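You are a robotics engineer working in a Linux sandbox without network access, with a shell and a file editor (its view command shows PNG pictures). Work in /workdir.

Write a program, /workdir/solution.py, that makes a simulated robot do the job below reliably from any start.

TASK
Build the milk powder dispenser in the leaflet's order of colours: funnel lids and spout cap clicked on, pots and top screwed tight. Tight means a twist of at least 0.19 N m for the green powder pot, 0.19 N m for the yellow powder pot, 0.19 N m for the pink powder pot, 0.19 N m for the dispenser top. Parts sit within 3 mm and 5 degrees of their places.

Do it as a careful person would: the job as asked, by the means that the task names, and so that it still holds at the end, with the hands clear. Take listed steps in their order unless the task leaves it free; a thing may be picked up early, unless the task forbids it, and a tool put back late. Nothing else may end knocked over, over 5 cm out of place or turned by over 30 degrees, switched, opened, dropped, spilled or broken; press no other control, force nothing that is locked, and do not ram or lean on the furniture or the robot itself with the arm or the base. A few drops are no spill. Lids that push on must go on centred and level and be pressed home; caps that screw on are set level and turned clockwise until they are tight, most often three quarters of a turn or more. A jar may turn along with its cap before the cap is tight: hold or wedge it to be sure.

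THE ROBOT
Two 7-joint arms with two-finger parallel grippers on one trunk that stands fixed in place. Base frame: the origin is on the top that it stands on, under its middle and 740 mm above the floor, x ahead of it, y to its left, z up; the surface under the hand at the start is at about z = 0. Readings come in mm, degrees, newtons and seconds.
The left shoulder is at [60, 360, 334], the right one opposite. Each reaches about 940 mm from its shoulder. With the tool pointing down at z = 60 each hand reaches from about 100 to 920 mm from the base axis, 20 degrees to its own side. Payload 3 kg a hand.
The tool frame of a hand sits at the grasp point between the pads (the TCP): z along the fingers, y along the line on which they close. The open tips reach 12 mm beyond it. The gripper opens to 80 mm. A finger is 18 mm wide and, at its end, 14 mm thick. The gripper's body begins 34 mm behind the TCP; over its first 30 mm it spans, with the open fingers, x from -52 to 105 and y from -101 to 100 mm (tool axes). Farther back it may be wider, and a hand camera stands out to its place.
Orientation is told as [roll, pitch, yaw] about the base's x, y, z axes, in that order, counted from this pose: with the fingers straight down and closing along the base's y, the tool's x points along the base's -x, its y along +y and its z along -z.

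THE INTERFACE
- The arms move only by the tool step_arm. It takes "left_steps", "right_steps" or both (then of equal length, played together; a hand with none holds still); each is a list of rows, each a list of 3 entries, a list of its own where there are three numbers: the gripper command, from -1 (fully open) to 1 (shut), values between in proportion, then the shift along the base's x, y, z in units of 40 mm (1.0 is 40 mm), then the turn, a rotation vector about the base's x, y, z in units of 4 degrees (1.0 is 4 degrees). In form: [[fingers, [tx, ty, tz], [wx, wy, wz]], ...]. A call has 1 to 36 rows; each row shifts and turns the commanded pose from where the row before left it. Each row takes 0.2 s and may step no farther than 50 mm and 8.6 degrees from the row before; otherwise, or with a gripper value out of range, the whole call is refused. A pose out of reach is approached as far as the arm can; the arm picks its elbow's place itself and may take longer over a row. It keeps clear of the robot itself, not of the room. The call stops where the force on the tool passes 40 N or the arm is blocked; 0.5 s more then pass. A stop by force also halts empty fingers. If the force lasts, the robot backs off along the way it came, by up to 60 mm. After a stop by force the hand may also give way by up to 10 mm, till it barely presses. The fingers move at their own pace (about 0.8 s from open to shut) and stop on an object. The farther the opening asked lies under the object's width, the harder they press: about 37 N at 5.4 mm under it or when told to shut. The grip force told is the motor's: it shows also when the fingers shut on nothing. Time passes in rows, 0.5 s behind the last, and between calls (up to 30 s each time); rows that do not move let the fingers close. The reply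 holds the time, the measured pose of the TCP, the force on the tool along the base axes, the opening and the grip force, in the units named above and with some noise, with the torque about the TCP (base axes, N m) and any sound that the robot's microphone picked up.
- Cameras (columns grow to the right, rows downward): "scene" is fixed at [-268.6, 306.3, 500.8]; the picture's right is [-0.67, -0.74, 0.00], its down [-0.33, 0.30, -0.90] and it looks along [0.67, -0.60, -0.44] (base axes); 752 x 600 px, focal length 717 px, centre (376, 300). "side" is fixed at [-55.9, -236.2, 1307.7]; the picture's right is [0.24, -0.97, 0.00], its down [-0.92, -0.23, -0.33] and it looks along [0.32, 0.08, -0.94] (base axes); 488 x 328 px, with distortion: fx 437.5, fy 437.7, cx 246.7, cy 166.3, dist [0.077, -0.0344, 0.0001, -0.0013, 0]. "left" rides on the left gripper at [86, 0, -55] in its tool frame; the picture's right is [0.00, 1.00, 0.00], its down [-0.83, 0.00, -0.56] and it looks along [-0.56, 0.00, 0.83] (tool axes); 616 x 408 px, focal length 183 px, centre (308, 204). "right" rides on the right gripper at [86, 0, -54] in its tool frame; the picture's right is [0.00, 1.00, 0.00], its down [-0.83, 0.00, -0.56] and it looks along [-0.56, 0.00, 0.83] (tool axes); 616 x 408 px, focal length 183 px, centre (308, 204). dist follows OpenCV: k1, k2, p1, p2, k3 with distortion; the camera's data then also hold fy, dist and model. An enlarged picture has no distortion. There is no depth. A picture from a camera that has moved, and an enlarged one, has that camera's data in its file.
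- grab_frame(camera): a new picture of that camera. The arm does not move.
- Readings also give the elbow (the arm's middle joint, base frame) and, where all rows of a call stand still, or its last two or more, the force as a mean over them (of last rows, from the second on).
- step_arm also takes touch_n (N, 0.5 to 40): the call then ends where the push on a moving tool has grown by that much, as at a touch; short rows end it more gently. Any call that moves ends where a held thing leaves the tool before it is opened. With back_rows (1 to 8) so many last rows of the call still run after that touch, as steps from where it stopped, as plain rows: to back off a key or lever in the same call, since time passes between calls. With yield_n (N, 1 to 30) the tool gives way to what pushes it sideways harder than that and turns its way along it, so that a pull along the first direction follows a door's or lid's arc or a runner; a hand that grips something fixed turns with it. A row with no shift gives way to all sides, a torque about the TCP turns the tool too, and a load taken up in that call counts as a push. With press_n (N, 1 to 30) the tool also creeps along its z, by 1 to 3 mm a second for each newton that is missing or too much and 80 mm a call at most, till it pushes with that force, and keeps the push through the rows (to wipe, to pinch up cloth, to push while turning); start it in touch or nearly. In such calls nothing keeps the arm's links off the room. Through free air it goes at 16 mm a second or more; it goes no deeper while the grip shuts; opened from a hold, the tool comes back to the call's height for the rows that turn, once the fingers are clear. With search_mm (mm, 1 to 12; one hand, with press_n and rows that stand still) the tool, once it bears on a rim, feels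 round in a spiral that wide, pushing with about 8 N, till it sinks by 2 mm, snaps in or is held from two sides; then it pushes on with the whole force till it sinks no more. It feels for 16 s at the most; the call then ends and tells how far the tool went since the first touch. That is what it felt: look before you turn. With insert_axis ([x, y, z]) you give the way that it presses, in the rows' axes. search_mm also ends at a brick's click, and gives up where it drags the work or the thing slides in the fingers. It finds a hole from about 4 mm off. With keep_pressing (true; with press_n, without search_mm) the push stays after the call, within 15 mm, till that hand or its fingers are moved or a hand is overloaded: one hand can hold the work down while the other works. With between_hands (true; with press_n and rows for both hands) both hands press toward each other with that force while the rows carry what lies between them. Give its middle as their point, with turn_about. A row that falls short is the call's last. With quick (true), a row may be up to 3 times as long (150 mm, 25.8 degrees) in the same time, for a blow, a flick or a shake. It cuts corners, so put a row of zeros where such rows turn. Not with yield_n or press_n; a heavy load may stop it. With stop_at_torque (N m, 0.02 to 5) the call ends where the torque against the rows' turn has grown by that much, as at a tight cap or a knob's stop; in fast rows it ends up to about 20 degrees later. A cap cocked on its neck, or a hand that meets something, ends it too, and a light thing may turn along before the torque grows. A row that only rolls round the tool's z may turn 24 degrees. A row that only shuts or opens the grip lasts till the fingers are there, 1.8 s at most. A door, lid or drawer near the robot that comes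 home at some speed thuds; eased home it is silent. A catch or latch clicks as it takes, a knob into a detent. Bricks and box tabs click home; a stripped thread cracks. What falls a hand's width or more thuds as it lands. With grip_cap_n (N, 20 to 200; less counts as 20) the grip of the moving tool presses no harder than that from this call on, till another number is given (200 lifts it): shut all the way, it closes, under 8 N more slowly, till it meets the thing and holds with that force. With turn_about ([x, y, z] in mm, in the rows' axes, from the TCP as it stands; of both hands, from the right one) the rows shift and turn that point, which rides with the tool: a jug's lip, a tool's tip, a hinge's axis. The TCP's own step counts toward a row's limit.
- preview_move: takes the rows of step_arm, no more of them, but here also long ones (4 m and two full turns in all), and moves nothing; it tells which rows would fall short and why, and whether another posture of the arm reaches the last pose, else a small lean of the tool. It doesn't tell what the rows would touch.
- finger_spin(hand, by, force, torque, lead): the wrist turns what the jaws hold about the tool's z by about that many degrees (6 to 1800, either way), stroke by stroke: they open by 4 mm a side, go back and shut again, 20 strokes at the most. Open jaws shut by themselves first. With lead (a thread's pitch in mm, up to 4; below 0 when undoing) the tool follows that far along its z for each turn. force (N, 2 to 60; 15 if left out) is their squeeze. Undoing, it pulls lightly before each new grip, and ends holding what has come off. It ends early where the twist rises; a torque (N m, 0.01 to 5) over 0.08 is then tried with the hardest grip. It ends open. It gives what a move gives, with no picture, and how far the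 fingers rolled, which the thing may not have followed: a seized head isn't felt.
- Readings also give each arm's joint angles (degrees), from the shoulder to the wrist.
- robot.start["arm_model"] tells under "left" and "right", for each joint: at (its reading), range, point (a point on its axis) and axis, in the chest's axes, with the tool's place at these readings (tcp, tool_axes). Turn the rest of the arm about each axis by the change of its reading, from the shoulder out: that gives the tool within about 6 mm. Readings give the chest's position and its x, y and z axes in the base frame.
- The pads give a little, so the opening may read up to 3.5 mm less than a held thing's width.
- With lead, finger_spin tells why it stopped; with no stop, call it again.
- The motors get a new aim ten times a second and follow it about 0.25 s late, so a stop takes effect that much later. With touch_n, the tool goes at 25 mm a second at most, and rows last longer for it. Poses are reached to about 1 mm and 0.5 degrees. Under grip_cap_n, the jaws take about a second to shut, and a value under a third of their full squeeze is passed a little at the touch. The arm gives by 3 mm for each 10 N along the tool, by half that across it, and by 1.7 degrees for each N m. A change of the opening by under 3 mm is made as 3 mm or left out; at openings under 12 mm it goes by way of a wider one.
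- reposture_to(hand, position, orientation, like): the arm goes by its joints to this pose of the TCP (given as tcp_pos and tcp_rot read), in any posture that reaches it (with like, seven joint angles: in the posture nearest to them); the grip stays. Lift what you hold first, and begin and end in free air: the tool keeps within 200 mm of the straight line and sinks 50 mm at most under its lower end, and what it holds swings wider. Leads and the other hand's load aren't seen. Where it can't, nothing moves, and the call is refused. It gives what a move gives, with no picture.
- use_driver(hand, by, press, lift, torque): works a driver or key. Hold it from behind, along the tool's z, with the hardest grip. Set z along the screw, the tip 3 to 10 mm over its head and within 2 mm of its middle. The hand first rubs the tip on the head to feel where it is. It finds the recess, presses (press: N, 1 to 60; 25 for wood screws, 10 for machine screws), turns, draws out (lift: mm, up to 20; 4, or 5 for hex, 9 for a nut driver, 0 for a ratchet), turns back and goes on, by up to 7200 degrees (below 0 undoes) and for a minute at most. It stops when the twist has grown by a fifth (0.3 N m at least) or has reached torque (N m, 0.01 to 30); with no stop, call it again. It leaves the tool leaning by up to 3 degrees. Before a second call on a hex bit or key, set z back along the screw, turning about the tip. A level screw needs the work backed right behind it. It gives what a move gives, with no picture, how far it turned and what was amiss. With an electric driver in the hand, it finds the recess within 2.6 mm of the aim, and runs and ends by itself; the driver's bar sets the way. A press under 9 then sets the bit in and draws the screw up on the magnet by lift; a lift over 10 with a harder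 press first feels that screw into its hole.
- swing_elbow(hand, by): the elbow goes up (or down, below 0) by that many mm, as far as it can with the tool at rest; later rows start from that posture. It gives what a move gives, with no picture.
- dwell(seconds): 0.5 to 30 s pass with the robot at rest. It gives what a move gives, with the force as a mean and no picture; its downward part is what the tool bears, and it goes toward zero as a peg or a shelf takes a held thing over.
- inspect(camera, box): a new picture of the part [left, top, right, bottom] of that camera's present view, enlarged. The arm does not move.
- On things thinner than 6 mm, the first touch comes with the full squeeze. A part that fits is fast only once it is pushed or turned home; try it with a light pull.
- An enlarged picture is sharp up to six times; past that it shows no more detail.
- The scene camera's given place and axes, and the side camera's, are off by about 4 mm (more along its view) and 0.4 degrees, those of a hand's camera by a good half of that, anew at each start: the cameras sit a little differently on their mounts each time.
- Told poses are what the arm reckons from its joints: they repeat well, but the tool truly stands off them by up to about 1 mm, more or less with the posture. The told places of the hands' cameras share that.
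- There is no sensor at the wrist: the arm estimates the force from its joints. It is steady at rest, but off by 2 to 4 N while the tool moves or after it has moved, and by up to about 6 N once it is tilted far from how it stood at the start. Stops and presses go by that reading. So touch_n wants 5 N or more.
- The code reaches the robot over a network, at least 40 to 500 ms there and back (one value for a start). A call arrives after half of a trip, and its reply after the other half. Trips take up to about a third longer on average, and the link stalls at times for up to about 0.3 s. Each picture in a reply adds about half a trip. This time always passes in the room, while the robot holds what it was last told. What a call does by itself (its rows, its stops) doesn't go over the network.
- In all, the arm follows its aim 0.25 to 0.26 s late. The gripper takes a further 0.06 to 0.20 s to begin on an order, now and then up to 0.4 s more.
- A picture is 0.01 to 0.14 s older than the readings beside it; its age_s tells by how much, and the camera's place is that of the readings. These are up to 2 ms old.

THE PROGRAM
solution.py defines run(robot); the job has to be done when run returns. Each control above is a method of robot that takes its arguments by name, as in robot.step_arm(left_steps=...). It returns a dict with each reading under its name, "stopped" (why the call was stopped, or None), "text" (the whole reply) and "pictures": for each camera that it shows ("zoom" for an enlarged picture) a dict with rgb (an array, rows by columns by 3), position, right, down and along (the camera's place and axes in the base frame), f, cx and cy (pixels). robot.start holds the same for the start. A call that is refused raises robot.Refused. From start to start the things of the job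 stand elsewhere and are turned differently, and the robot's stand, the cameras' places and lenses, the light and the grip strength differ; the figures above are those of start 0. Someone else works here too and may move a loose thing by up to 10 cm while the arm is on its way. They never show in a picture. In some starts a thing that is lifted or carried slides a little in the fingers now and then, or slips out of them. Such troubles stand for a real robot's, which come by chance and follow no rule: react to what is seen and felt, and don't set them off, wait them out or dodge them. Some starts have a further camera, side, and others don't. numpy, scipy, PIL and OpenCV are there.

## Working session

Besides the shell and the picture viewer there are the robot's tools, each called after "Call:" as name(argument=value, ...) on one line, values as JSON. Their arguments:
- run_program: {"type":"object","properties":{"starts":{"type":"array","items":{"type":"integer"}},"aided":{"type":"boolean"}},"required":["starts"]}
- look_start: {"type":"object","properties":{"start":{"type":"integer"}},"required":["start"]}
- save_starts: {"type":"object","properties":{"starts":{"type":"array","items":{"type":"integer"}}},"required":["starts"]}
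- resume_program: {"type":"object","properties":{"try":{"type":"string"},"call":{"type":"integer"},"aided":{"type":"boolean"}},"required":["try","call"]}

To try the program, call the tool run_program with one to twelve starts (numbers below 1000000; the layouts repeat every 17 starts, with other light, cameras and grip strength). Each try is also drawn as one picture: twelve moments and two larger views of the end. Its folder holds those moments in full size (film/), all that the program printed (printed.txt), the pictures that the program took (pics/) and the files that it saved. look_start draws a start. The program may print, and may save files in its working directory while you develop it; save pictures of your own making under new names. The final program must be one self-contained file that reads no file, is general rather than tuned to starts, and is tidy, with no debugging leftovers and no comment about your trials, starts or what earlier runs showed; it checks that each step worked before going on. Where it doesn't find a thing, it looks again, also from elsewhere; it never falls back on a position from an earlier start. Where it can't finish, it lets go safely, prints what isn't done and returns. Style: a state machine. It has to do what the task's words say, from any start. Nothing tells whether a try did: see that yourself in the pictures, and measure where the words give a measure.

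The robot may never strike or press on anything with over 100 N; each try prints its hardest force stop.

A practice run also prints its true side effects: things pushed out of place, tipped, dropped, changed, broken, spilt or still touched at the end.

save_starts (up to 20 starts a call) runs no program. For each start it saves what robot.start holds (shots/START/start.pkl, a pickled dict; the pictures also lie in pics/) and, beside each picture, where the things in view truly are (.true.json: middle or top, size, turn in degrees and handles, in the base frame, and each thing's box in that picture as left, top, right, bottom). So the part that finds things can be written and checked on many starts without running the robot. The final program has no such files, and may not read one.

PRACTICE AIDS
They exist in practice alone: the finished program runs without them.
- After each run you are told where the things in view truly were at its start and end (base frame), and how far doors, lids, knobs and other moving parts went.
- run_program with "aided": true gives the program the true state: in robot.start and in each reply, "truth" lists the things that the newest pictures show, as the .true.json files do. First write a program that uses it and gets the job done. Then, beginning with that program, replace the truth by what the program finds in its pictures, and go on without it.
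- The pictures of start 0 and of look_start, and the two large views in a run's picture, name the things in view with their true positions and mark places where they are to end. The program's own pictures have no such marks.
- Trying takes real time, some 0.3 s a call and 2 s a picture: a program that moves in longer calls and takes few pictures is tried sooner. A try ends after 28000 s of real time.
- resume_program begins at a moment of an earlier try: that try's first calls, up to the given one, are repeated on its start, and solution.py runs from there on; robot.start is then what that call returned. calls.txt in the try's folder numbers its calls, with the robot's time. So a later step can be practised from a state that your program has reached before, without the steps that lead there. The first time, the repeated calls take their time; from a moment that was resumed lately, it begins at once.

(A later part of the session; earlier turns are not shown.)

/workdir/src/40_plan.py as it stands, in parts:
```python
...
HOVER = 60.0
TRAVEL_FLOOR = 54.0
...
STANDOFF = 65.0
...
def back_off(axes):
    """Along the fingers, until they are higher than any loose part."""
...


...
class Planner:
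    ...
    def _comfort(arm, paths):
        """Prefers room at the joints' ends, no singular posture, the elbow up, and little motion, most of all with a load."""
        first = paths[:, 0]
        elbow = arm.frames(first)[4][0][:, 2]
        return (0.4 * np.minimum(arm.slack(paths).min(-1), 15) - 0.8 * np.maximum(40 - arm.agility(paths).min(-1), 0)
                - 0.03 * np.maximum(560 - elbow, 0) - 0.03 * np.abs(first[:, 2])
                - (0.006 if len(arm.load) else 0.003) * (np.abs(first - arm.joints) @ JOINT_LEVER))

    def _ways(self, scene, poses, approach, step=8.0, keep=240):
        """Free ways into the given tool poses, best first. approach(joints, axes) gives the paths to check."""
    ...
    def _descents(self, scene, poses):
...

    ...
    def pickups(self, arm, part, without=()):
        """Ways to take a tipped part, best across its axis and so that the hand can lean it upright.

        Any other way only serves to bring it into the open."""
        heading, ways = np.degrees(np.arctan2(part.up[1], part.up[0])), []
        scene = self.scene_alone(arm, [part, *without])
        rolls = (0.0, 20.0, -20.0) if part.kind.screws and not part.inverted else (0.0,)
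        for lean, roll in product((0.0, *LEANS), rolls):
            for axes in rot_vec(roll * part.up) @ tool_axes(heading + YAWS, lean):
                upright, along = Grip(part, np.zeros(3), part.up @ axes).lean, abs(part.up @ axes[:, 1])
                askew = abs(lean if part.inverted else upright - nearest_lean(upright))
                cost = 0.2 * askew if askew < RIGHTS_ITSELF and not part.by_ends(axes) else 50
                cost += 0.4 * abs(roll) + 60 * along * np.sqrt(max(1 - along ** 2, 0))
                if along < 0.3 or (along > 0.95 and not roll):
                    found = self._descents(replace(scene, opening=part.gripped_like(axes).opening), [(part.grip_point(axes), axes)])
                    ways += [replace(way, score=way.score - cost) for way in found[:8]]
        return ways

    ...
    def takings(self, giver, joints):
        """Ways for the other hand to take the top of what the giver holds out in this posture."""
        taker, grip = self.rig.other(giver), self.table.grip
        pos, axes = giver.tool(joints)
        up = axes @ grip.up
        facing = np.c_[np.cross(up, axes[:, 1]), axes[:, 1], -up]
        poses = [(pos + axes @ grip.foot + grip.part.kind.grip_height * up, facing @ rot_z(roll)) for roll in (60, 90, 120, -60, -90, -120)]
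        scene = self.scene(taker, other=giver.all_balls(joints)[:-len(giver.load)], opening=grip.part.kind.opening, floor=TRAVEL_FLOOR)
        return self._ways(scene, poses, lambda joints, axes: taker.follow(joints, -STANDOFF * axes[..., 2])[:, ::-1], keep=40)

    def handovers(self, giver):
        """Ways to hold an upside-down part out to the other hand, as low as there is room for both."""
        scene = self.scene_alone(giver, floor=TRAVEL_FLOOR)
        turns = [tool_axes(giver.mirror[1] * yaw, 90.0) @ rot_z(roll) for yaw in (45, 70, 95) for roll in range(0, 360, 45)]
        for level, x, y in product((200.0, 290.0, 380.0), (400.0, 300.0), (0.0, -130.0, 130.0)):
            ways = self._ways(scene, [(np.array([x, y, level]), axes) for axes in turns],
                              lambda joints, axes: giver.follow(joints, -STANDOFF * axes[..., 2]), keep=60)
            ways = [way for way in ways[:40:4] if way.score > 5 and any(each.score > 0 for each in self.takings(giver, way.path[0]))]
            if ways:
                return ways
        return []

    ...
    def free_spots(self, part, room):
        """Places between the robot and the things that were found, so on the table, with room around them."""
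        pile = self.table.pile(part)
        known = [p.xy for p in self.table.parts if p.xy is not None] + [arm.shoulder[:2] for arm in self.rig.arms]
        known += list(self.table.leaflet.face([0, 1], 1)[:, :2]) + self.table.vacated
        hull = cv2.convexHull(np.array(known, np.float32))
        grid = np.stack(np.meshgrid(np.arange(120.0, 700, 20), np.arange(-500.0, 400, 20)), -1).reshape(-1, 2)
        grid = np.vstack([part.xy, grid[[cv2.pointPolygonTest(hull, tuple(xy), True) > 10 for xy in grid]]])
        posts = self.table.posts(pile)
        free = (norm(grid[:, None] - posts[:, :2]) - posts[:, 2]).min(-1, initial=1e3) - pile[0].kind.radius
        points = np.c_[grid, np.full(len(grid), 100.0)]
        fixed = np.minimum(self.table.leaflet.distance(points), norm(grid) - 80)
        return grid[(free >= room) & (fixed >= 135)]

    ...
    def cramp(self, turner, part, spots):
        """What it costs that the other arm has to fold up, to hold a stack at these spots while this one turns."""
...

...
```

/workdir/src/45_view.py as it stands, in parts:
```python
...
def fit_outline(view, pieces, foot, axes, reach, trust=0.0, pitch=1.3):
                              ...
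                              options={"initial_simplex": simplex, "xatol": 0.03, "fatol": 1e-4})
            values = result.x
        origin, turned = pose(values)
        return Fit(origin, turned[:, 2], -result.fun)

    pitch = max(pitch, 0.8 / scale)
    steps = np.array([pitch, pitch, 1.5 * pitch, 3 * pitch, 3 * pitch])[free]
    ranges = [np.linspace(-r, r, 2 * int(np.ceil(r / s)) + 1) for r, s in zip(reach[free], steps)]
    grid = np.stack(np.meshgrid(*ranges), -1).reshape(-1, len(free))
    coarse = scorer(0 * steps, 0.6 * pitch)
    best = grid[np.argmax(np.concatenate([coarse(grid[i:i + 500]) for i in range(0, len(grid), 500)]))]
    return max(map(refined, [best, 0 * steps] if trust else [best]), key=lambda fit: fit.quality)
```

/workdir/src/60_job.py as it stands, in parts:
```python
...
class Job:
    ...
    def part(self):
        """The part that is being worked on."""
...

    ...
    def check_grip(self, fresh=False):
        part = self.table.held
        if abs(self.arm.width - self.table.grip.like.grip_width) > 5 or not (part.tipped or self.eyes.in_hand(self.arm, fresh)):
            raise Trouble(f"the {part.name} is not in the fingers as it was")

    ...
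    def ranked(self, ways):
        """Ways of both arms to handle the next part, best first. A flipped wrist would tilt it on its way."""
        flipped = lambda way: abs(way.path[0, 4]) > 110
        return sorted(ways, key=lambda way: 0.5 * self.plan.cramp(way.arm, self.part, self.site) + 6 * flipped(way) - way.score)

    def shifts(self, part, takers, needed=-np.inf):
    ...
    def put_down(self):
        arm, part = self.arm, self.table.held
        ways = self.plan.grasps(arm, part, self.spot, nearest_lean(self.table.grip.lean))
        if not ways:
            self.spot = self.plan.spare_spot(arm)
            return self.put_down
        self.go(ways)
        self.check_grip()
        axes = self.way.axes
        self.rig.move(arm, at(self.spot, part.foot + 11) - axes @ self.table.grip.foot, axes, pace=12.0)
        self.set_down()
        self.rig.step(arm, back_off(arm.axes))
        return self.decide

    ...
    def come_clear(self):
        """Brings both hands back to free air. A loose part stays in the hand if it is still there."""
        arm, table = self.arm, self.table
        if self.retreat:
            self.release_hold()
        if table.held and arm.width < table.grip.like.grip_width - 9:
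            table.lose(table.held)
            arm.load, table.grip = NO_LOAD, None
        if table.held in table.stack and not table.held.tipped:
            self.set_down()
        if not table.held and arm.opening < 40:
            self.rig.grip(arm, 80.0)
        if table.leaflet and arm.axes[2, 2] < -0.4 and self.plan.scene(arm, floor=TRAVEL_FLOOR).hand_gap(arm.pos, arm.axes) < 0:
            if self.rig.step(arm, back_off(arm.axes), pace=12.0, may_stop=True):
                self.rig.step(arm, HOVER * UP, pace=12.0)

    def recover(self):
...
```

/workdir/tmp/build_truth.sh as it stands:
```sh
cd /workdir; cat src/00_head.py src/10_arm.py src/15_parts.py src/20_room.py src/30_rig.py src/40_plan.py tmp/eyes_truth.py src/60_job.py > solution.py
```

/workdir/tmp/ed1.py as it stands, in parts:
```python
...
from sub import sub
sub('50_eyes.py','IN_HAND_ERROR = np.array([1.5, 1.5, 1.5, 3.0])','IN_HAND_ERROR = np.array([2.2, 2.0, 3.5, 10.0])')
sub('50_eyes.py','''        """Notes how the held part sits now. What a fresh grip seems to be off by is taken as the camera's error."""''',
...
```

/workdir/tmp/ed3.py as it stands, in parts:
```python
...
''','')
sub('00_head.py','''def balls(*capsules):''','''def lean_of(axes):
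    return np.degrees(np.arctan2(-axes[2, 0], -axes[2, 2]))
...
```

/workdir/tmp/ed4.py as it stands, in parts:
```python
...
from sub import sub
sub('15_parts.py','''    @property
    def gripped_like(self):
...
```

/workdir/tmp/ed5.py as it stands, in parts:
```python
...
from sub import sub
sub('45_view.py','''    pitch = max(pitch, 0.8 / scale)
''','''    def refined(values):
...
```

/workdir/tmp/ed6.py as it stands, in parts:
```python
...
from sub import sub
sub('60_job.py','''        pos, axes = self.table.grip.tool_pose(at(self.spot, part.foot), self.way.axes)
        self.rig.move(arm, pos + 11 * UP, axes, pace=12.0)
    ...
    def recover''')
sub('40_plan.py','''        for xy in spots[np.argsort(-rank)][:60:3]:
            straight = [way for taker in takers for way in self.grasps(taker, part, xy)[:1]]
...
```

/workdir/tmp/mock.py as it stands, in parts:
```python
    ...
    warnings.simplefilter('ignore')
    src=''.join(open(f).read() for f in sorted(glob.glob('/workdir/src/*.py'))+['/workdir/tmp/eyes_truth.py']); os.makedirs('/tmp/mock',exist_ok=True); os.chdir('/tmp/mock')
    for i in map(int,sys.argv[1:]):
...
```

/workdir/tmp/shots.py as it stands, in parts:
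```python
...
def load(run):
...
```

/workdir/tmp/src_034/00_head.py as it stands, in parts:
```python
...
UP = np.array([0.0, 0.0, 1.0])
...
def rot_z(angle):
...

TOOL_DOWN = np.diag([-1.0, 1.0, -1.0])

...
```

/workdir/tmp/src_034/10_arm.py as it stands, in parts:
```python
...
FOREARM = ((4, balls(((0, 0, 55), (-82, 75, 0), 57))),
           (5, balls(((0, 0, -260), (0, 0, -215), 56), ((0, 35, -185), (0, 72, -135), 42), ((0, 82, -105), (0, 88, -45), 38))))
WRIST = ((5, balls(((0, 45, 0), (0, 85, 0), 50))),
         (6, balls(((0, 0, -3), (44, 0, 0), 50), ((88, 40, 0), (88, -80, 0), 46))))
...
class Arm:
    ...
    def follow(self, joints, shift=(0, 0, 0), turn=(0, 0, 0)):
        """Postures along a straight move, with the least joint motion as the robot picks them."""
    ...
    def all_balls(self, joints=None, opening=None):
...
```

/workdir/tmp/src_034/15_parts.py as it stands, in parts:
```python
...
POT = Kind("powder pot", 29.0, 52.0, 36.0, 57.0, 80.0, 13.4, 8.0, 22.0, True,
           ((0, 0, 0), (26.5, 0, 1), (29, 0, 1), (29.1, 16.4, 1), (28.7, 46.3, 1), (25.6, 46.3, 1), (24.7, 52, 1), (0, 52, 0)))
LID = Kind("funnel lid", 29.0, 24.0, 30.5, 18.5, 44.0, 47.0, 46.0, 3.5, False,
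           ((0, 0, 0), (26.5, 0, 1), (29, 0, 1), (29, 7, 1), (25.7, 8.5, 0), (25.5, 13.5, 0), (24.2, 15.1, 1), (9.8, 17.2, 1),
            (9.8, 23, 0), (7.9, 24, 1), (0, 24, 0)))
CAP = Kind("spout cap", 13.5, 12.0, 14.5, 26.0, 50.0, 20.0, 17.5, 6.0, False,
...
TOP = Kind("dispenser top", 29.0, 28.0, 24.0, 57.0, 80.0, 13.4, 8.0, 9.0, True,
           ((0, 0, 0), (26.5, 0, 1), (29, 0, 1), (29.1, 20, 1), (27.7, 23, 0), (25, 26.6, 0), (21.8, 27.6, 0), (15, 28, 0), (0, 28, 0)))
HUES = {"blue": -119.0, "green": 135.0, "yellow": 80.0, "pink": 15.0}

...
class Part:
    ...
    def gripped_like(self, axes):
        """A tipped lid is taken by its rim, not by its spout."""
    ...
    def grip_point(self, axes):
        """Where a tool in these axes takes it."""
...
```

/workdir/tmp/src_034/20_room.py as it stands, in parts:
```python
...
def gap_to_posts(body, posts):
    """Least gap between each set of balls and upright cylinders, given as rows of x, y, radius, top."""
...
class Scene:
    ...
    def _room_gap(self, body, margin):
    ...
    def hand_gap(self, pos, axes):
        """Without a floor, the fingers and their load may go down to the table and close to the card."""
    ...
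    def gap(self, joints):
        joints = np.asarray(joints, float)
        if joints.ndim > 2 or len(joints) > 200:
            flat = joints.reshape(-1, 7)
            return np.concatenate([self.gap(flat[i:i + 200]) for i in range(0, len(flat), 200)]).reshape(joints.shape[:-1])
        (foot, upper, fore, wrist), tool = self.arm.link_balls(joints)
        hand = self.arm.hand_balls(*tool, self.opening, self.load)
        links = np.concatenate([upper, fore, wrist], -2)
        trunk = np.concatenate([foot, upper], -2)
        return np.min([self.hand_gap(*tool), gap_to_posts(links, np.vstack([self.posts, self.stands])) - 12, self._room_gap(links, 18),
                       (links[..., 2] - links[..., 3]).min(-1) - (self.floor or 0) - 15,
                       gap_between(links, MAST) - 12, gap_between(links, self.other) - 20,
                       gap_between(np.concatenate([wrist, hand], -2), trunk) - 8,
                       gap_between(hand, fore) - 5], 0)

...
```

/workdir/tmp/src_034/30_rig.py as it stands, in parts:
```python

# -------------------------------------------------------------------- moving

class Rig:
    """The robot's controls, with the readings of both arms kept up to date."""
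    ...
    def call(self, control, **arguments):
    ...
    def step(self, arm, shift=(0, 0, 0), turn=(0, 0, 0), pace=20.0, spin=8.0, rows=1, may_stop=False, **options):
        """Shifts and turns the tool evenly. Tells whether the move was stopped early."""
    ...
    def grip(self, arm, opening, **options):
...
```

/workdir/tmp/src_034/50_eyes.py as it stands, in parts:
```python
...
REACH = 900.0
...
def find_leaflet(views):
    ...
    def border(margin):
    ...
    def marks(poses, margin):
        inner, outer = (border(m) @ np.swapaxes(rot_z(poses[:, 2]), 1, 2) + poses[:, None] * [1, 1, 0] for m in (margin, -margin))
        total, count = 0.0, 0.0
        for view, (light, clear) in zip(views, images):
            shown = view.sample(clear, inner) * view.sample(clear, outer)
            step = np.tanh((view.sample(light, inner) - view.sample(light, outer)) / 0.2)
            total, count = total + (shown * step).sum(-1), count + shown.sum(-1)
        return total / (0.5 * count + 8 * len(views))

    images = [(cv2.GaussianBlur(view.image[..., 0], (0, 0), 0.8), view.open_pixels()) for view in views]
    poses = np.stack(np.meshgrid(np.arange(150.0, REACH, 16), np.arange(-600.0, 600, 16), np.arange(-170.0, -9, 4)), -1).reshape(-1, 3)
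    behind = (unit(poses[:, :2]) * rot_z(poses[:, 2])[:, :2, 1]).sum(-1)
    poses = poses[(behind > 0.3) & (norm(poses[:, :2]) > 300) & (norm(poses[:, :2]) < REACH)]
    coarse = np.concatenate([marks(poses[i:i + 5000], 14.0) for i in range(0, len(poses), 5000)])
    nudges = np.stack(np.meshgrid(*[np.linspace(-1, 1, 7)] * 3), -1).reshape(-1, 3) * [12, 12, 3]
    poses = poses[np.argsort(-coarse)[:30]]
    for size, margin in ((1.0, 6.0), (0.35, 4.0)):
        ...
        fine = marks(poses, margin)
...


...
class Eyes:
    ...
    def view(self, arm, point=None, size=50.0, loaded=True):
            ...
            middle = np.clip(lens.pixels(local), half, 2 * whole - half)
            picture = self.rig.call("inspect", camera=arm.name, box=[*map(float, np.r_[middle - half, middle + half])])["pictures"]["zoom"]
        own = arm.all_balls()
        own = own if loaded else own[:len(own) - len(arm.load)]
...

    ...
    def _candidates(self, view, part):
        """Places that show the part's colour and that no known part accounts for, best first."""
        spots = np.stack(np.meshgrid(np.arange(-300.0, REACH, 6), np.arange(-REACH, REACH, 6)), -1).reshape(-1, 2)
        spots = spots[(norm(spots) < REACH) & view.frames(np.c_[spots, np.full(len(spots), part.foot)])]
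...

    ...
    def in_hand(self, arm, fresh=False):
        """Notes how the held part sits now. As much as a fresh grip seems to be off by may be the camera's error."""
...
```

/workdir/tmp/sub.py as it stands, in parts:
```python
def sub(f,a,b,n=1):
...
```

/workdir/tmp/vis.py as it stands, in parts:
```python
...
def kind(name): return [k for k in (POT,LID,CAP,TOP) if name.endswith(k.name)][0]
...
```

```bash
cd /workdir; cat > tmp/ed7.py <<'EOF'
import sys; sys.path.insert(0,'/workdir/tmp')
from sub import sub
sub('10_arm.py','''((0, 35, -185), (0, 72, -135), 42), ((0, 82, -105), (0, 88, -45), 38))))''','''((0, 35, -185), (0, 72, -135), 42),
                     ((0, 82, -105), (0, 88, -45), 38))))''')
sub('15_parts.py','''(28.7, 46.3, 1), (25.6, 46.3, 1), (24.7, 52, 1), (0, 52, 0)))''','''(28.7, 46.3, 1), (25.6, 46.3, 1), (24.7, 52, 1),
            (0, 52, 0)))''')
sub('15_parts.py','''(24.2, 15.1, 1), (9.8, 17.2, 1),
            (9.8, 23, 0),''','''(24.2, 15.1, 1),
            (9.8, 17.2, 1), (9.8, 23, 0),''')
sub('15_parts.py','''(21.8, 27.6, 0), (15, 28, 0), (0, 28, 0)))''','''(21.8, 27.6, 0),
            (15, 28, 0), (0, 28, 0)))''')
sub('20_room.py','''        return np.min([self.hand_gap(*tool), gap_to_posts(links, np.vstack([self.posts, self.stands])) - 12, self._room_gap(links, 18),
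''','''        return np.min([self.hand_gap(*tool), self._room_gap(links, 18),
                       gap_to_posts(links, np.vstack([self.posts, self.stands])) - 12,
''')
sub('40_plan.py','''"""Prefers room at the joints' ends, no singular posture, the elbow up, and little motion, most of all with a load."""''',
 '''"""Prefers room at the joints' ends, no singular posture, the elbow up, and little motion with a load."""''')
sub('40_plan.py','''                    found = self._descents(replace(scene, opening=part.gripped_like(axes).opening), [(part.grip_point(axes), axes)])
''','''                    opened = replace(scene, opening=part.gripped_like(axes).opening)
                    found = self._descents(opened, [(part.grip_point(axes), axes)])
''')
sub('40_plan.py','''        poses = [(pos + axes @ grip.foot + grip.part.kind.grip_height * up, facing @ rot_z(roll)) for roll in (60, 90, 120, -60, -90, -120)]
        scene = self.scene(taker, other=giver.all_balls(joints)[:-len(giver.load)], opening=grip.part.kind.opening, floor=TRAVEL_FLOOR)
        return self._ways(scene, poses, lambda joints, axes: taker.follow(joints, -STANDOFF * axes[..., 2])[:, ::-1], keep=40)
''','''        point = pos + axes @ grip.foot + grip.part.kind.grip_height * up
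        poses = [(point, facing @ rot_z(roll)) for roll in (60, 90, 120, -60, -90, -120)]
        bare = giver.all_balls(joints)[:-len(giver.load)]
        scene = self.scene(taker, other=bare, opening=grip.part.kind.opening, floor=TRAVEL_FLOOR)
        return self._ways(scene, poses, lambda joints, axes: taker.follow(joints, -STANDOFF * axes[..., 2])[:, ::-1],
                          keep=40)
''')
sub('40_plan.py','''            ways = [way for way in ways[:40:4] if way.score > 5 and any(each.score > 0 for each in self.takings(giver, way.path[0]))]
''','''            ways = [way for way in ways[:40:4]
                    if way.score > 5 and any(each.score > 0 for each in self.takings(giver, way.path[0]))]
''')
sub('50_eyes.py','''        inner, outer = (border(m) @ np.swapaxes(rot_z(poses[:, 2]), 1, 2) + poses[:, None] * [1, 1, 0] for m in (margin, -margin))
''','''        turns = np.swapaxes(rot_z(poses[:, 2]), 1, 2)
        inner, outer = (border(m) @ turns + poses[:, None] * [1, 1, 0] for m in (margin, -margin))
''')
sub('50_eyes.py','''    poses = np.stack(np.meshgrid(np.arange(150.0, REACH, 16), np.arange(-600.0, 600, 16), np.arange(-170.0, -9, 4)), -1).reshape(-1, 3)
''','''    poses = grid_of(np.arange(150.0, REACH, 16), np.arange(-600.0, 600, 16), np.arange(-170.0, -9, 4))
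''')
sub('50_eyes.py','''np.stack(np.meshgrid(*[np.linspace(-1, 1, 7)] * 3), -1).reshape(-1, 3) *''','''grid_of(*[np.linspace(-1, 1, 7)] * 3) *''')
sub('50_eyes.py','''np.stack(np.meshgrid(np.arange(-300.0, REACH, 6), np.arange(-REACH, REACH, 6)), -1).reshape(-1, 2)''','''grid_of(np.arange(-300.0, REACH, 6), np.arange(-REACH, REACH, 6))''')
sub('45_view.py','''np.stack(np.meshgrid(*ranges), -1).reshape(-1, len(free))''','''grid_of(*ranges)''')
sub('40_plan.py','''np.stack(np.meshgrid(np.arange(120.0, 700, 20), np.arange(-500.0, 400, 20)), -1).reshape(-1, 2)''','''grid_of(np.arange(120.0, 700, 20), np.arange(-500.0, 400, 20))''')
sub('00_head.py','''TOOL_DOWN = np.diag''','''def grid_of(*ranges):
    """One row for each way to pick a value from each range."""
    return np.stack(np.meshgrid(*ranges), -1).reshape(-1, len(ranges))


TOOL_DOWN = np.diag''')
sub('50_eyes.py','''            picture = self.rig.call("inspect", camera=arm.name, box=[*map(float, np.r_[middle - half, middle + half])])["pictures"]["zoom"]
''','''            box = np.r_[middle - half, middle + half].tolist()
            picture = self.rig.call("inspect", camera=arm.name, box=box)["pictures"]["zoom"]
''')
sub('60_job.py','''        part = self.table.held
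        if abs(self.arm.width - self.table.grip.like.grip_width) > 5 or not (part.tipped or self.eyes.in_hand(self.arm, fresh)):
''','''        arm, part = self.arm, self.table.held
        if abs(arm.width - self.table.grip.like.grip_width) > 5 or not (part.tipped or self.eyes.in_hand(arm, fresh)):
''')
sub('60_job.py','''        flipped = lambda way: abs(way.path[0, 4]) > 110
        return sorted(ways, key=lambda way: 0.5 * self.plan.cramp(way.arm, self.part, self.site) + 6 * flipped(way) - way.score)
''','''        def cost(way):
            flipped = abs(way.path[0, 4]) > 110
            return 0.5 * self.plan.cramp(way.arm, self.part, self.site) + 6 * flipped - way.score
        return sorted(ways, key=cost)
''')
sub('60_job.py','''        if table.leaflet and arm.axes[2, 2] < -0.4 and self.plan.scene(arm, floor=TRAVEL_FLOOR).hand_gap(arm.pos, arm.axes) < 0:
            if self.rig.step(arm, back_off(arm.axes), pace=12.0, may_stop=True):
                self.rig.step(arm, HOVER * UP, pace=12.0)
''','''        low = table.leaflet and self.plan.scene(arm, floor=TRAVEL_FLOOR).hand_gap(arm.pos, arm.axes) < 0
        if low and arm.axes[2, 2] < -0.4 and self.rig.step(arm, back_off(arm.axes), pace=12.0, may_stop=True):
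            self.rig.step(arm, HOVER * UP, pace=12.0)
''')
sub('30_rig.py','''
# -------------------------------------------------------------------- moving''','''

# -------------------------------------------------------------------- moving''')
EOF
python3 tmp/ed7.py; sh tmp/build.sh; grep -n -B3 "^# ---" solution.py | head -70; (OPENBLAS_NUM_THREADS=1 timeout 500 python3 tmp/mock.py 12 0 2>&1 | tail -8 | cut -c1-200)
```

```text
19-    """The robot refused a call, and nothing moved."""
20-
21-
22:# ------------------------------------------------------------------ geometry
--
107-    return (np.sqrt(np.maximum(square, 0)) - a[..., :, None, 3] - b[..., None, :, 3]).min((-1, -2))
108-
109-
110:# ---------------------------------------------------------------------- arms
--
259-        return np.concatenate(groups + [self.hand_balls(*tool, opening)], -2)
260-
261-
262:# --------------------------------------------------------------------- parts
--
449-        return np.array([post for p in shown for post in p.posts()], float).reshape(-1, 4)
450-
451-
452:# ---------------------------------------------------------------------- room
--
624-        return path
625-
626-
627:# -------------------------------------------------------------------- moving
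--
732-        return self.reposture(arm, start, middle) and self.reposture(arm, middle, end)
733-
734-
735:# ------------------------------------------------------------------ planning
--
1051-        return spots[np.argmax(marks.min(0) + 0.1 * marks.sum(0) + 0.2 * ease + 6 * len(self.table.stack) * stays)]
1052-
1053-
1054:# ------------------------------------------------------------------ pictures
--
1203-    return max(map(refined, [best, 0 * steps] if trust else [best]), key=lambda fit: fit.quality)
1204-
1205-
1206:# ------------------------------------------------------------------- finding
--
1464-        return True
1465-
1466-
1467:# ----------------------------------------------------------------------- job
12 77s calls 329 travel 102 site [380. -40.] 10  ['hold 45/101/8', 'hold 180/25/0', 'hold 45/0/12', 'hold 45/0/3']
0 27s calls 296 travel 82 site [ 484. -239.] 10  ['hold 90/101/11', 'hold 90/25/1', 'hold 45/0/10', 'hold 90/0/5']
```

Call:
run_program(starts=[100,101,102,103,104,105,106,107,108,109,110,114])

```text
start 100: the program ran to its end; ended at 854 s after 479 calls; force stops 0; side effects: none; picture: runs/035_start100/film.png
truly, at the start (base frame, mm): blue powder pot middle [217.0, -60.0, 26.0], turned -115.0 degrees; blue funnel lid middle [510.0, 345.0, 12.0], turned -80.0 degrees; green powder pot middle [257.0, -317.0, 26.0], turned -165.0 degrees; green funnel lid middle [350.0, -178.0, 12.0], turned -73.0 degrees; yellow powder pot middle [295.0, 339.0, 26.0], turned 45.0 degrees; yellow funnel lid middle [405.0, -87.0, 12.0], turned 120.0 degrees; pink powder pot middle [382.0, -330.0, 26.0], turned 97.0 degrees; pink funnel lid middle [144.0, -178.0, 12.0], turned 45.0 degrees; spout cap middle [346.0, 99.0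, 6.0], turned -85.0 degrees; dispenser top middle [184.0, 83.0, 14.0], turned 5.0 degrees; dispenser leaflet middle [601.0, -105.0, 133.0], turned -96.0 degrees
truly, at the end (base frame, mm): blue powder pot middle [443.0, 177.0, 26.0], turned 13.0 degrees; blue funnel lid middle [443.0, 177.0, 58.0], turned -65.0 degrees; green powder pot middle [443.0, 177.0, 80.0], turned -77.0 degrees; green funnel lid middle [443.0, 177.0, 112.0], turned 60.0 degrees; yellow powder pot middle [443.0, 177.0, 134.0], turned 32.0 degrees; yellow funnel lid middle [443.0, 177.0, 166.0], turned 95.0 degrees; pink powder pot middle [443.0, 177.0, 188.0], turned -78.0 degrees; pink funnel lid middle [443.0, 177.0, 220.0], turned 20.0 degrees; spout cap middle [443.0, 177.0, 232.0], turned 164.0 degrees; dispenser top middle [443.0, 177.0, 231.0], turned 44.0 degrees; dispenser leaflet middle [601.0, -105.0, 133.0], turned -96.0 degrees
The dispenser is built.

start 101: the program ran to its end; ended at 869 s after 558 calls; force stops 0; side effects: none; picture: runs/035_start101/film.png
truly, at the start (base frame, mm): blue powder pot middle [202.0, -259.0, 26.0], turned -75.0 degrees; blue funnel lid middle [120.0, 160.0, 12.0], turned 118.0 degrees; green powder pot middle [584.0, -469.0, 26.0], turned 105.0 degrees; green funnel lid middle [400.0, -243.0, 12.0], turned -154.0 degrees; yellow powder pot middle [240.0, 71.0, 26.0], turned -14.0 degrees; yellow funnel lid middle [489.0, -159.0, 12.0], turned -139.0 degrees; pink powder pot middle [343.0, -54.0, 26.0], turned -110.0 degrees; pink funnel lid middle [496.0, -291.0, 12.0], turned 121.0 degrees; spout cap middle [298.0, -250.0, 6.0], turned 84.0 degrees; dispenser top middle [137.0, -50.0, 14.0], turned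 81.0 degrees; dispenser leaflet middle [477.0, 122.0, 133.0], turned -35.0 degrees
truly, at the end (base frame, mm): blue powder pot middle [414.0, -99.0, 26.0], turned 8.0 degrees; blue funnel lid middle [414.0, -99.0, 58.0], turned 87.0 degrees; green powder pot middle [414.0, -99.0, 80.0], turned 96.0 degrees; green funnel lid middle [414.0, -99.0, 112.0], turned 101.0 degrees; yellow powder pot middle [414.0, -99.0, 134.0], turned 1.0 degrees; yellow funnel lid middle [414.0, -99.0, 166.0], turned 19.0 degrees; pink powder pot middle [414.0, -99.0, 188.0], turned -21.0 degrees; pink funnel lid middle [414.0, -99.0, 220.0], turned 21.0 degrees; spout cap middle [414.0, -99.0, 232.0], turned -1.0 degrees; dispenser top middle [414.0, -99.0, 231.0], turned 61.0 degrees; dispenser leaflet middle [477.0, 122.0, 133.0], turned -35.0 degrees
carry: the right hand was stopped: stopped in row 5 (right hand): the held thing left the tool; the commanded pose is now the measured one
The dispenser is built.

start 102: the program ran to its end; ended at 739 s after 468 calls; force stops 0; side effects: none; picture: runs/035_start102/film.png
truly, at the start (base frame, mm): blue powder pot middle [484.0, -239.0, 26.0], turned 4.0 degrees; blue funnel lid middle [213.0, 66.0, 12.0], turned -110.0 degrees; green powder pot middle [513.0, -357.0, 26.0], turned 35.0 degrees; green funnel lid middle [256.0, -172.0, 12.0], turned 108.0 degrees; yellow powder pot middle [170.0, -89.0, 26.0], turned -77.0 degrees; yellow funnel lid middle [423.0, -136.0, 12.0], turned 23.0 degrees; pink powder pot middle [336.0, -23.0, 26.0], turned -119.0 degrees; pink funnel lid middle [370.0, -409.0, 12.0], turned -148.0 degrees; spout cap middle [278.0, -360.0, 6.0], turned 124.0 degrees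; dispenser top middle [312.0, -276.0, 14.0], turned 163.0 degrees; dispenser leaflet middle [505.0, 90.0, 133.0], turned -49.0 degrees
truly, at the end (base frame, mm): blue powder pot middle [483.0, -243.0, 26.0], turned 70.0 degrees; blue funnel lid middle [483.0, -243.0, 58.0], turned -129.0 degrees; green powder pot middle [483.0, -243.0, 80.0], turned -28.0 degrees; green funnel lid middle [483.0, -243.0, 112.0], turned -174.0 degrees; yellow powder pot middle [483.0, -243.0, 134.0], turned -175.0 degrees; yellow funnel lid middle [483.0, -243.0, 166.0], turned 38.0 degrees; pink powder pot middle [483.0, -243.0, 188.0], turned -46.0 degrees; pink funnel lid middle [483.0, -243.0, 220.0], turned -18.0 degrees; spout cap middle [483.0, -243.0, 232.0], turned 14.0 degrees; dispenser top middle [483.0, -243.0, 231.0], turned 156.0 degrees
The dispenser is built.

start 103: the program ran to its end; ended at 887 s after 502 calls; force stops 0; side effects: none; picture: runs/035_start103/film.png
truly, at the start (base frame, mm): blue powder pot middle [202.0, -92.0, 26.0], turned -131.0 degrees; blue funnel lid middle [310.0, -314.0, 12.0], turned 175.0 degrees; green powder pot middle [455.0, -479.0, 26.0], turned 62.0 degrees; green funnel lid middle [404.0, -169.0, 12.0], turned -51.0 degrees; yellow powder pot middle [58.0, 98.0, 26.0], turned -75.0 degrees; yellow funnel lid middle [176.0, -213.0, 12.0], turned 51.0 degrees; pink powder pot middle [517.0, -219.0, 26.0], turned 24.0 degrees; pink funnel lid middle [368.0, -408.0, 12.0], turned 152.0 degrees; spout cap middle [106.0, 38.0, 6.0], turned -113.0 degrees; dispenser top middle [247.0, 59.0, 14.0], turned 28.0 degrees; dispenser leaflet middle [498.0, 93.0, 133.0], turned -58.0 degrees
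truly, at the end (base frame, mm): blue powder pot middle [328.0, -98.0, 26.0], turned -33.0 degrees; blue funnel lid middle [328.0, -98.0, 58.0], turned -5.0 degrees; green powder pot middle [328.0, -98.0, 80.0], turned 77.0 degrees; green funnel lid middle [328.0, -98.0, 112.0], turned 44.0 degrees; yellow powder pot middle [328.0, -98.0, 134.0], turned 154.0 degrees; yellow funnel lid middle [328.0, -98.0, 166.0], turned -96.0 degrees; pink powder pot middle [328.0, -98.0, 188.0], turned 149.0 degrees; pink funnel lid middle [328.0, -98.0, 220.0], turned 155.0 degrees; spout cap middle [328.0, -98.0, 232.0], turned 17.0 degrees; dispenser top middle [328.0, -98.0, 231.0], turned 122.0 degrees; dispenser leaflet middle [498.0, 93.0, 133.0], turned -58.0 degrees
The dispenser is built.

start 104: the program ran to its end; ended at 1178 s after 479 calls; force stops 0; side effects: none; picture: runs/035_start104/film.png
truly, at the start (base frame, mm): blue powder pot middle [154.0, -219.0, 26.0], turned 64.0 degrees; blue funnel lid middle [273.0, 65.0, 12.0], turned -50.0 degrees; green powder pot middle [476.0, -384.0, 26.0], turned -157.0 degrees; green funnel lid middle [262.0, -280.0, 12.0], turned -165.0 degrees; yellow powder pot middle [156.0, -10.0, 26.0], turned 64.0 degrees; yellow funnel lid middle [230.0, -173.0, 12.0], turned 56.0 degrees; pink powder pot middle [320.0, -66.0, 26.0], turned -3.0 degrees; pink funnel lid middle [436.0, -252.0, 12.0], turned -172.0 degrees; spout cap middle [73.0, -157.0, 6.0], turned -119.0 degrees; dispenser top middle [318.0, -213.0, 14.0], turned 46.0 degrees; dispenser leaflet middle [592.0, 16.0, 133.0], turned -54.0 degrees
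truly, at the end (base frame, mm): blue powder pot middle [406.0, -80.0, 26.0], turned -3.0 degrees; blue funnel lid middle [273.0, 65.0, 12.0], turned -50.0 degrees; green powder pot middle [476.0, -384.0, 26.0], turned -157.0 degrees; green funnel lid middle [262.0, -280.0, 12.0], turned -165.0 degrees; yellow powder pot middle [156.0, -10.0, 26.0], turned 64.0 degrees; yellow funnel lid middle [229.0, -171.0, 12.0], turned 57.0 degrees; pink powder pot middle [320.0, -66.0, 26.0], turned -3.0 degrees; pink funnel lid middle [436.0, -252.0, 12.0], turned -172.0 degrees; spout cap middle [73.0, -157.0, 6.0], turned -119.0 degrees; dispenser top middle [318.0, -213.0, 14.0], turned 46.0 degrees; dispenser leaflet middle [592.0, 16.0, 133.0], turned -54.0 degrees
grasp: the left hand was stopped: stopped in row 6 (left hand): the held thing left the tool; the commanded pose is now the measured one
put_down: the left hand was stopped: stopped in row 6 (left hand): the held thing left the tool; the commanded pose is now the measured one
search: not found: yellow funnel lid
grasp: the blue powder pot is not where it was
search: not found: blue powder pot
search: not found: blue powder pot
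search: not found: blue powder pot
search: not found: blue powder pot
grasp: the blue powder pot is not where it was
grasp: the blue powder pot lies otherwise than it seemed
turn_over: the right hand was stopped: stopped in row 13 (right hand): the force on the tool changed by as much as was asked; the commanded pose now lies on the row's line, as far along as the tool got
Not done: blue funnel lid, green powder pot, green funnel lid, yellow powder pot, yellow funnel lid, pink powder pot, pink funnel lid, spout cap, dispenser top

start 105: the program ran to its end; ended at 769 s after 501 calls; force stops 0; side effects: none; picture: runs/035_start105/film.png
truly, at the start (base frame, mm): blue powder pot middle [489.0, -266.0, 26.0], turned 75.0 degrees; blue funnel lid middle [229.0, 159.0, 12.0], turned 69.0 degrees; green powder pot middle [620.0, -551.0, 26.0], turned -151.0 degrees; green funnel lid middle [327.0, -251.0, 12.0], turned -62.0 degrees; yellow powder pot middle [127.0, -212.0, 26.0], turned 155.0 degrees; yellow funnel lid middle [201.0, -96.0, 12.0], turned -152.0 degrees; pink powder pot middle [424.0, -356.0, 26.0], turned 19.0 degrees; pink funnel lid middle [490.0, -472.0, 12.0], turned 84.0 degrees; spout cap middle [418.0, -178.0, 6.0], turned -39.0 degrees; dispenser top middle [142.0, 5.0, 14.0], turned -92.0 degrees; dispenser leaflet middle [536.0, -5.0, 133.0], turned -43.0 degrees
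truly, at the end (base frame, mm): blue powder pot middle [501.0, -237.0, 26.0], turned 175.0 degrees; blue funnel lid middle [501.0, -237.0, 58.0], turned -28.0 degrees; green powder pot middle [501.0, -237.0, 80.0], turned -141.0 degrees; green funnel lid middle [501.0, -237.0, 112.0], turned 28.0 degrees; yellow powder pot middle [501.0, -237.0, 134.0], turned -85.0 degrees; yellow funnel lid middle [501.0, -237.0, 166.0], turned -100.0 degrees; pink powder pot middle [501.0, -237.0, 189.0], turned 109.0 degrees; pink funnel lid middle [501.0, -237.0, 221.0], turned 29.0 degrees; spout cap middle [501.0, -237.0, 233.0], turned -169.0 degrees; dispenser top middle [501.0, -237.0, 231.0], turned -30.0 degrees
carry: the left hand was stopped: stopped in row 5 (left hand): the held thing left the tool; the commanded pose is now the measured one
The dispenser is built.

start 106: the program ran to its end; ended at 782 s after 508 calls; force stops 0; side effects: none; picture: runs/035_start106/film.png
truly, at the start (base frame, mm): blue powder pot middle [41.0, -168.0, 26.0], turned 31.0 degrees; blue funnel lid middle [332.0, -184.0, 12.0], turned -180.0 degrees; green powder pot middle [290.0, -345.0, 26.0], turned -118.0 degrees; green funnel lid middle [130.0, -45.0, 12.0], turned 75.0 degrees; yellow powder pot middle [207.0, 217.0, 26.0], turned -27.0 degrees; yellow funnel lid middle [528.0, 117.0, 12.0], turned 130.0 degrees; pink powder pot middle [309.0, -97.0, 26.0], turned 115.0 degrees; pink funnel lid middle [231.0, -232.0, 12.0], turned -124.0 degrees; spout cap middle [415.0, -194.0, 6.0], turned -113.0 degrees; dispenser top middle [175.0, 49.0, 14.0], turned 106.0 degrees; dispenser leaflet middle [587.0, -245.0, 133.0], turned -87.0 degrees
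truly, at the end (base frame, mm): blue powder pot middle [360.0, 134.0, 26.0], turned 12.0 degrees; blue funnel lid middle [360.0, 134.0, 58.0], turned -25.0 degrees; green powder pot middle [360.0, 134.0, 80.0], turned -97.0 degrees; green funnel lid middle [360.0, 134.0, 112.0], turned -53.0 degrees; yellow powder pot middle [360.0, 134.0, 134.0], turned -6.0 degrees; yellow funnel lid middle [360.0, 134.0, 166.0], turned -83.0 degrees; pink powder pot middle [360.0, 134.0, 189.0], turned -89.0 degrees; pink funnel lid middle [360.0, 134.0, 221.0], turned -177.0 degrees; spout cap middle [360.0, 134.0, 233.0], turned 85.0 degrees; dispenser top middle [360.0, 134.0, 231.0], turned 34.0 degrees; dispenser leaflet middle [587.0, -245.0, 133.0], turned -87.0 degrees
carry: the left hand was stopped: stopped in row 7 (left hand): the held thing left the tool; the commanded pose is now the measured one
grasp: the left hand was stopped: stopped in row 5 (left hand): the held thing left the tool; the commanded pose is now the measured one
The dispenser is built.

start 107: the program ran to its end; ended at 810 s after 518 calls; force stops 0; side effects: none; picture: runs/035_start107/film.png
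truly, at the start (base frame, mm): blue powder pot middle [283.0, -322.0, 26.0], turned 49.0 degrees; blue funnel lid middle [167.0, -243.0, 12.0], turned 141.0 degrees; green powder pot middle [627.0, -363.0, 26.0], turned -107.0 degrees; green funnel lid middle [419.0, -248.0, 12.0], turned 138.0 degrees; yellow powder pot middle [142.0, 113.0, 26.0], turned -106.0 degrees; yellow funnel lid middle [169.0, -23.0, 12.0], turned 89.0 degrees; pink powder pot middle [401.0, -87.0, 26.0], turned -154.0 degrees; pink funnel lid middle [580.0, -263.0, 12.0], turned -61.0 degrees; spout cap middle [273.0, -108.0, 6.0], turned -106.0 degrees; dispenser top middle [321.0, -209.0, 14.0], turned -58.0 degrees; dispenser leaflet middle [493.0, 57.0, 133.0], turned -42.0 degrees
truly, at the end (base frame, mm): blue powder pot middle [367.0, -321.0, 26.0], turned 163.0 degrees; blue funnel lid middle [367.0, -321.0, 58.0], turned 120.0 degrees; green powder pot middle [367.0, -321.0, 80.0], turned -173.0 degrees; green funnel lid middle [367.0, -321.0, 112.0], turned 66.0 degrees; yellow powder pot middle [367.0, -321.0, 134.0], turned 94.0 degrees; yellow funnel lid middle [367.0, -321.0, 166.0], turned -132.0 degrees; pink powder pot middle [367.0, -321.0, 188.0], turned -107.0 degrees; pink funnel lid middle [367.0, -321.0, 220.0], turned 168.0 degrees; spout cap middle [367.0, -321.0, 232.0], turned 15.0 degrees; dispenser top middle [367.0, -321.0, 231.0], turned -116.0 degrees; dispenser leaflet middle [493.0, 57.0, 133.0], turned -42.0 degrees
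tighten: the other hand cannot reach the lid
tighten: the other hand cannot reach the lid
The dispenser is built.

start 108: the program ran to its end; ended at 938 s after 507 calls; force stops 0; side effects: none; picture: runs/035_start108/film.png
truly, at the start (base frame, mm): blue powder pot middle [346.0, -264.0, 26.0], turned 62.0 degrees; blue funnel lid middle [188.0, -156.0, 12.0], turned 41.0 degrees; green powder pot middle [437.0, -442.0, 26.0], turned -85.0 degrees; green funnel lid middle [292.0, -352.0, 12.0], turned -123.0 degrees; yellow powder pot middle [192.0, 84.0, 26.0], turned -165.0 degrees; yellow funnel lid middle [62.0, 180.0, 12.0], turned 125.0 degrees; pink powder pot middle [519.0, -294.0, 26.0], turned -1.0 degrees; pink funnel lid middle [645.0, -478.0, 12.0], turned -131.0 degrees; spout cap middle [264.0, -170.0, 6.0], turned 132.0 degrees; dispenser top middle [407.0, -172.0, 14.0], turned 86.0 degrees; dispenser leaflet middle [527.0, 7.0, 133.0], turned -44.0 degrees
truly, at the end (base frame, mm): blue powder pot middle [301.0, -55.0, 26.0], turned 163.0 degrees; blue funnel lid middle [301.0, -55.0, 58.0], turned -150.0 degrees; green powder pot middle [301.0, -55.0, 80.0], turned -20.0 degrees; green funnel lid middle [301.0, -55.0, 112.0], turned 106.0 degrees; yellow powder pot middle [301.0, -55.0, 134.0], turned -143.0 degrees; yellow funnel lid middle [301.0, -55.0, 166.0], turned 162.0 degrees; pink powder pot middle [301.0, -55.0, 188.0], turned -115.0 degrees; pink funnel lid middle [301.0, -55.0, 220.0], turned -152.0 degrees; spout cap middle [301.0, -55.0, 232.0], turned 81.0 degrees; dispenser top middle [301.0, -55.0, 231.0], turned -96.0 degrees
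set_on: the yellow funnel lid sits 3.1 mm too high
The dispenser is built.

start 109: the program ran to its end; ended at 1057 s after 752 calls; force stops 0; side effects: none; picture: runs/035_start109/film.png
truly, at the start (base frame, mm): blue powder pot middle [240.0, -269.0, 26.0], turned -34.0 degrees; blue funnel lid middle [-114.0, 136.0, 12.0], turned 19.0 degrees; green powder pot middle [502.0, -185.0, 26.0], turned -9.0 degrees; green funnel lid middle [416.0, -331.0, 12.0], turned -6.0 degrees; yellow powder pot middle [152.0, 68.0, 26.0], turned 128.0 degrees; yellow funnel lid middle [300.0, -128.0, 12.0], turned 20.0 degrees; pink powder pot middle [299.0, -1.0, 26.0], turned -32.0 degrees; pink funnel lid middle [352.0, -207.0, 12.0], turned 136.0 degrees; spout cap middle [93.0, -202.0, 6.0], turned -15.0 degrees; dispenser top middle [194.0, -167.0, 14.0], turned 136.0 degrees; dispenser leaflet middle [592.0, 14.0, 133.0], turned -37.0 degrees
truly, at the end (base frame, mm): blue powder pot middle [435.0, -186.0, 29.0], turned -166.0 degrees; blue funnel lid middle [443.0, -217.0, 29.0], turned 14.0 degrees; green powder pot middle [448.0, -239.0, 29.0], turned 12.0 degrees; green funnel lid middle [421.0, -119.0, 12.0], turned -63.0 degrees; yellow powder pot middle [421.0, -119.0, 34.0], turned -34.0 degrees; yellow funnel lid middle [300.0, -128.0, 12.0], turned 20.0 degrees; pink powder pot middle [299.0, -1.0, 26.0], turned -32.0 degrees; pink funnel lid middle [352.0, -207.0, 12.0], turned 136.0 degrees; spout cap middle [93.0, -202.0, 6.0], turned -15.0 degrees; dispenser top middle [194.0, -167.0, 14.0], turned 136.0 degrees
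withdraw: the stack does not stand as it should
search: not found: blue powder pot, blue funnel lid, green powder pot, green funnel lid, yellow powder pot
search: not found: blue powder pot, blue funnel lid, green powder pot, green funnel lid, yellow powder pot
search: not found: blue powder pot, blue funnel lid, green powder pot, green funnel lid, yellow powder pot
search: not found: blue powder pot, blue funnel lid, green powder pot, green funnel lid, yellow powder pot
search: not found: blue powder pot, blue funnel lid, green powder pot, green funnel lid, yellow powder pot
search: not found: blue powder pot, blue funnel lid, green powder pot, green funnel lid, yellow powder pot
search: not found: blue powder pot, blue funnel lid, green powder pot, green funnel lid, yellow powder pot
search: not found: blue powder pot, blue funnel lid, green powder pot, green funnel lid, yellow powder pot
search: not found: blue powder pot, blue funnel lid, green powder pot, green funnel lid, yellow powder pot
search: not found: blue powder pot, blue funnel lid, green powder pot, green funnel lid, yellow powder pot
Not done: yellow funnel lid, pink powder pot, pink funnel lid, spout cap, dispenser top

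start 110: the program ran to its end; ended at 771 s after 482 calls; force stops 0; side effects: none; picture: runs/035_start110/film.png
truly, at the start (base frame, mm): blue powder pot middle [428.0, -190.0, 26.0], turned 136.0 degrees; blue funnel lid middle [123.0, 44.0, 12.0], turned 137.0 degrees; green powder pot middle [658.0, -294.0, 26.0], turned -72.0 degrees; green funnel lid middle [563.0, -376.0, 12.0], turned -155.0 degrees; yellow powder pot middle [41.0, 188.0, 26.0], turned -40.0 degrees; yellow funnel lid middle [223.0, -57.0, 12.0], turned 120.0 degrees; pink powder pot middle [342.0, -34.0, 26.0], turned 88.0 degrees; pink funnel lid middle [314.0, -164.0, 12.0], turned -87.0 degrees; spout cap middle [280.0, 124.0, 6.0], turned -98.0 degrees; dispenser top middle [122.0, -193.0, 14.0], turned -140.0 degrees; dispenser leaflet middle [560.0, 71.0, 133.0], turned -47.0 degrees
truly, at the end (base frame, mm): blue powder pot middle [489.0, -141.0, 37.0], turned 39.0 degrees; blue funnel lid middle [482.0, -127.0, 65.0], turned 152.0 degrees; green powder pot middle [477.0, -118.0, 84.0], turned 127.0 degrees; green funnel lid middle [563.0, -376.0, 12.0], turned -155.0 degrees; yellow powder pot middle [41.0, 188.0, 26.0], turned -40.0 degrees; yellow funnel lid middle [223.0, -57.0, 12.0], turned 120.0 degrees; pink powder pot middle [342.0, -34.0, 26.0], turned 88.0 degrees; pink funnel lid middle [314.0, -164.0, 12.0], turned -87.0 degrees; spout cap middle [280.0, 124.0, 6.0], turned -98.0 degrees; dispenser top middle [122.0, -193.0, 14.0], turned -140.0 degrees
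tighten: the right hand was stopped: stopped in row 8 (right hand): the held thing left the tool; the commanded pose is now the measured one
search: not found: blue powder pot, blue funnel lid, green powder pot
search: not found: blue powder pot, blue funnel lid, green powder pot
search: not found: blue powder pot, blue funnel lid, green powder pot
search: not found: blue powder pot, blue funnel lid, green powder pot
search: not found: blue powder pot, blue funnel lid, green powder pot
search: not found: blue powder pot, blue funnel lid, green powder pot
search: not found: blue powder pot, blue funnel lid, green powder pot
search: not found: blue powder pot, blue funnel lid, green powder pot
search: not found: blue powder pot, blue funnel lid, green powder pot
search: not found: blue powder pot, blue funnel lid, green powder pot
Not done: green powder pot, green funnel lid, yellow powder pot, yellow funnel lid, pink powder pot, pink funnel lid, spout cap, dispenser top

start 114: the program ran to its end; ended at 942 s after 579 calls; force stops 0; side effects: none; picture: runs/035_start114/film.png
truly, at the start (base frame, mm): blue powder pot middle [379.0, -277.0, 26.0], turned 164.0 degrees; blue funnel lid middle [104.0, 182.0, 12.0], turned 131.0 degrees; green powder pot middle [644.0, -265.0, 26.0], turned -38.0 degrees; green funnel lid middle [567.0, -384.0, 12.0], turned -62.0 degrees; yellow powder pot middle [207.0, 149.0, 26.0], turned 132.0 degrees; yellow funnel lid middle [229.0, -29.0, 12.0], turned -79.0 degrees; pink powder pot middle [237.0, -263.0, 26.0], turned -174.0 degrees; pink funnel lid middle [482.0, -213.0, 12.0], turned 122.0 degrees; spout cap middle [72.0, -227.0, 6.0], turned -153.0 degrees; dispenser top middle [392.0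, -156.0, 14.0], turned 103.0 degrees; dispenser leaflet middle [516.0, 114.0, 133.0], turned -47.0 degrees
truly, at the end (base frame, mm): blue powder pot middle [497.0, -179.0, 26.0], turned -19.0 degrees; blue funnel lid middle [497.0, -179.0, 58.0], turned -35.0 degrees; green powder pot middle [497.0, -179.0, 80.0], turned -130.0 degrees; green funnel lid middle [497.0, -179.0, 112.0], turned -49.0 degrees; yellow powder pot middle [497.0, -179.0, 134.0], turned 97.0 degrees; yellow funnel lid middle [497.0, -179.0, 166.0], turned -78.0 degrees; pink powder pot middle [497.0, -179.0, 188.0], turned -173.0 degrees; pink funnel lid middle [497.0, -179.0, 220.0], turned -177.0 degrees; spout cap middle [497.0, -179.0, 232.0], turned 151.0 degrees; dispenser top middle [497.0, -179.0, 231.0], turned -169.0 degrees; dispenser leaflet middle [516.0, 114.0, 133.0], turned -47.0 degrees
grasp: the right hand was stopped: stopped in row 5 (right hand): the held thing left the tool; the commanded pose is now the measured one
make_room: no hand can take the spout cap where it is
carry: the right arm did not arrive: stopped (right hand): the held thing left the tool; the commanded pose is now the measured one
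The dispenser is built.
```

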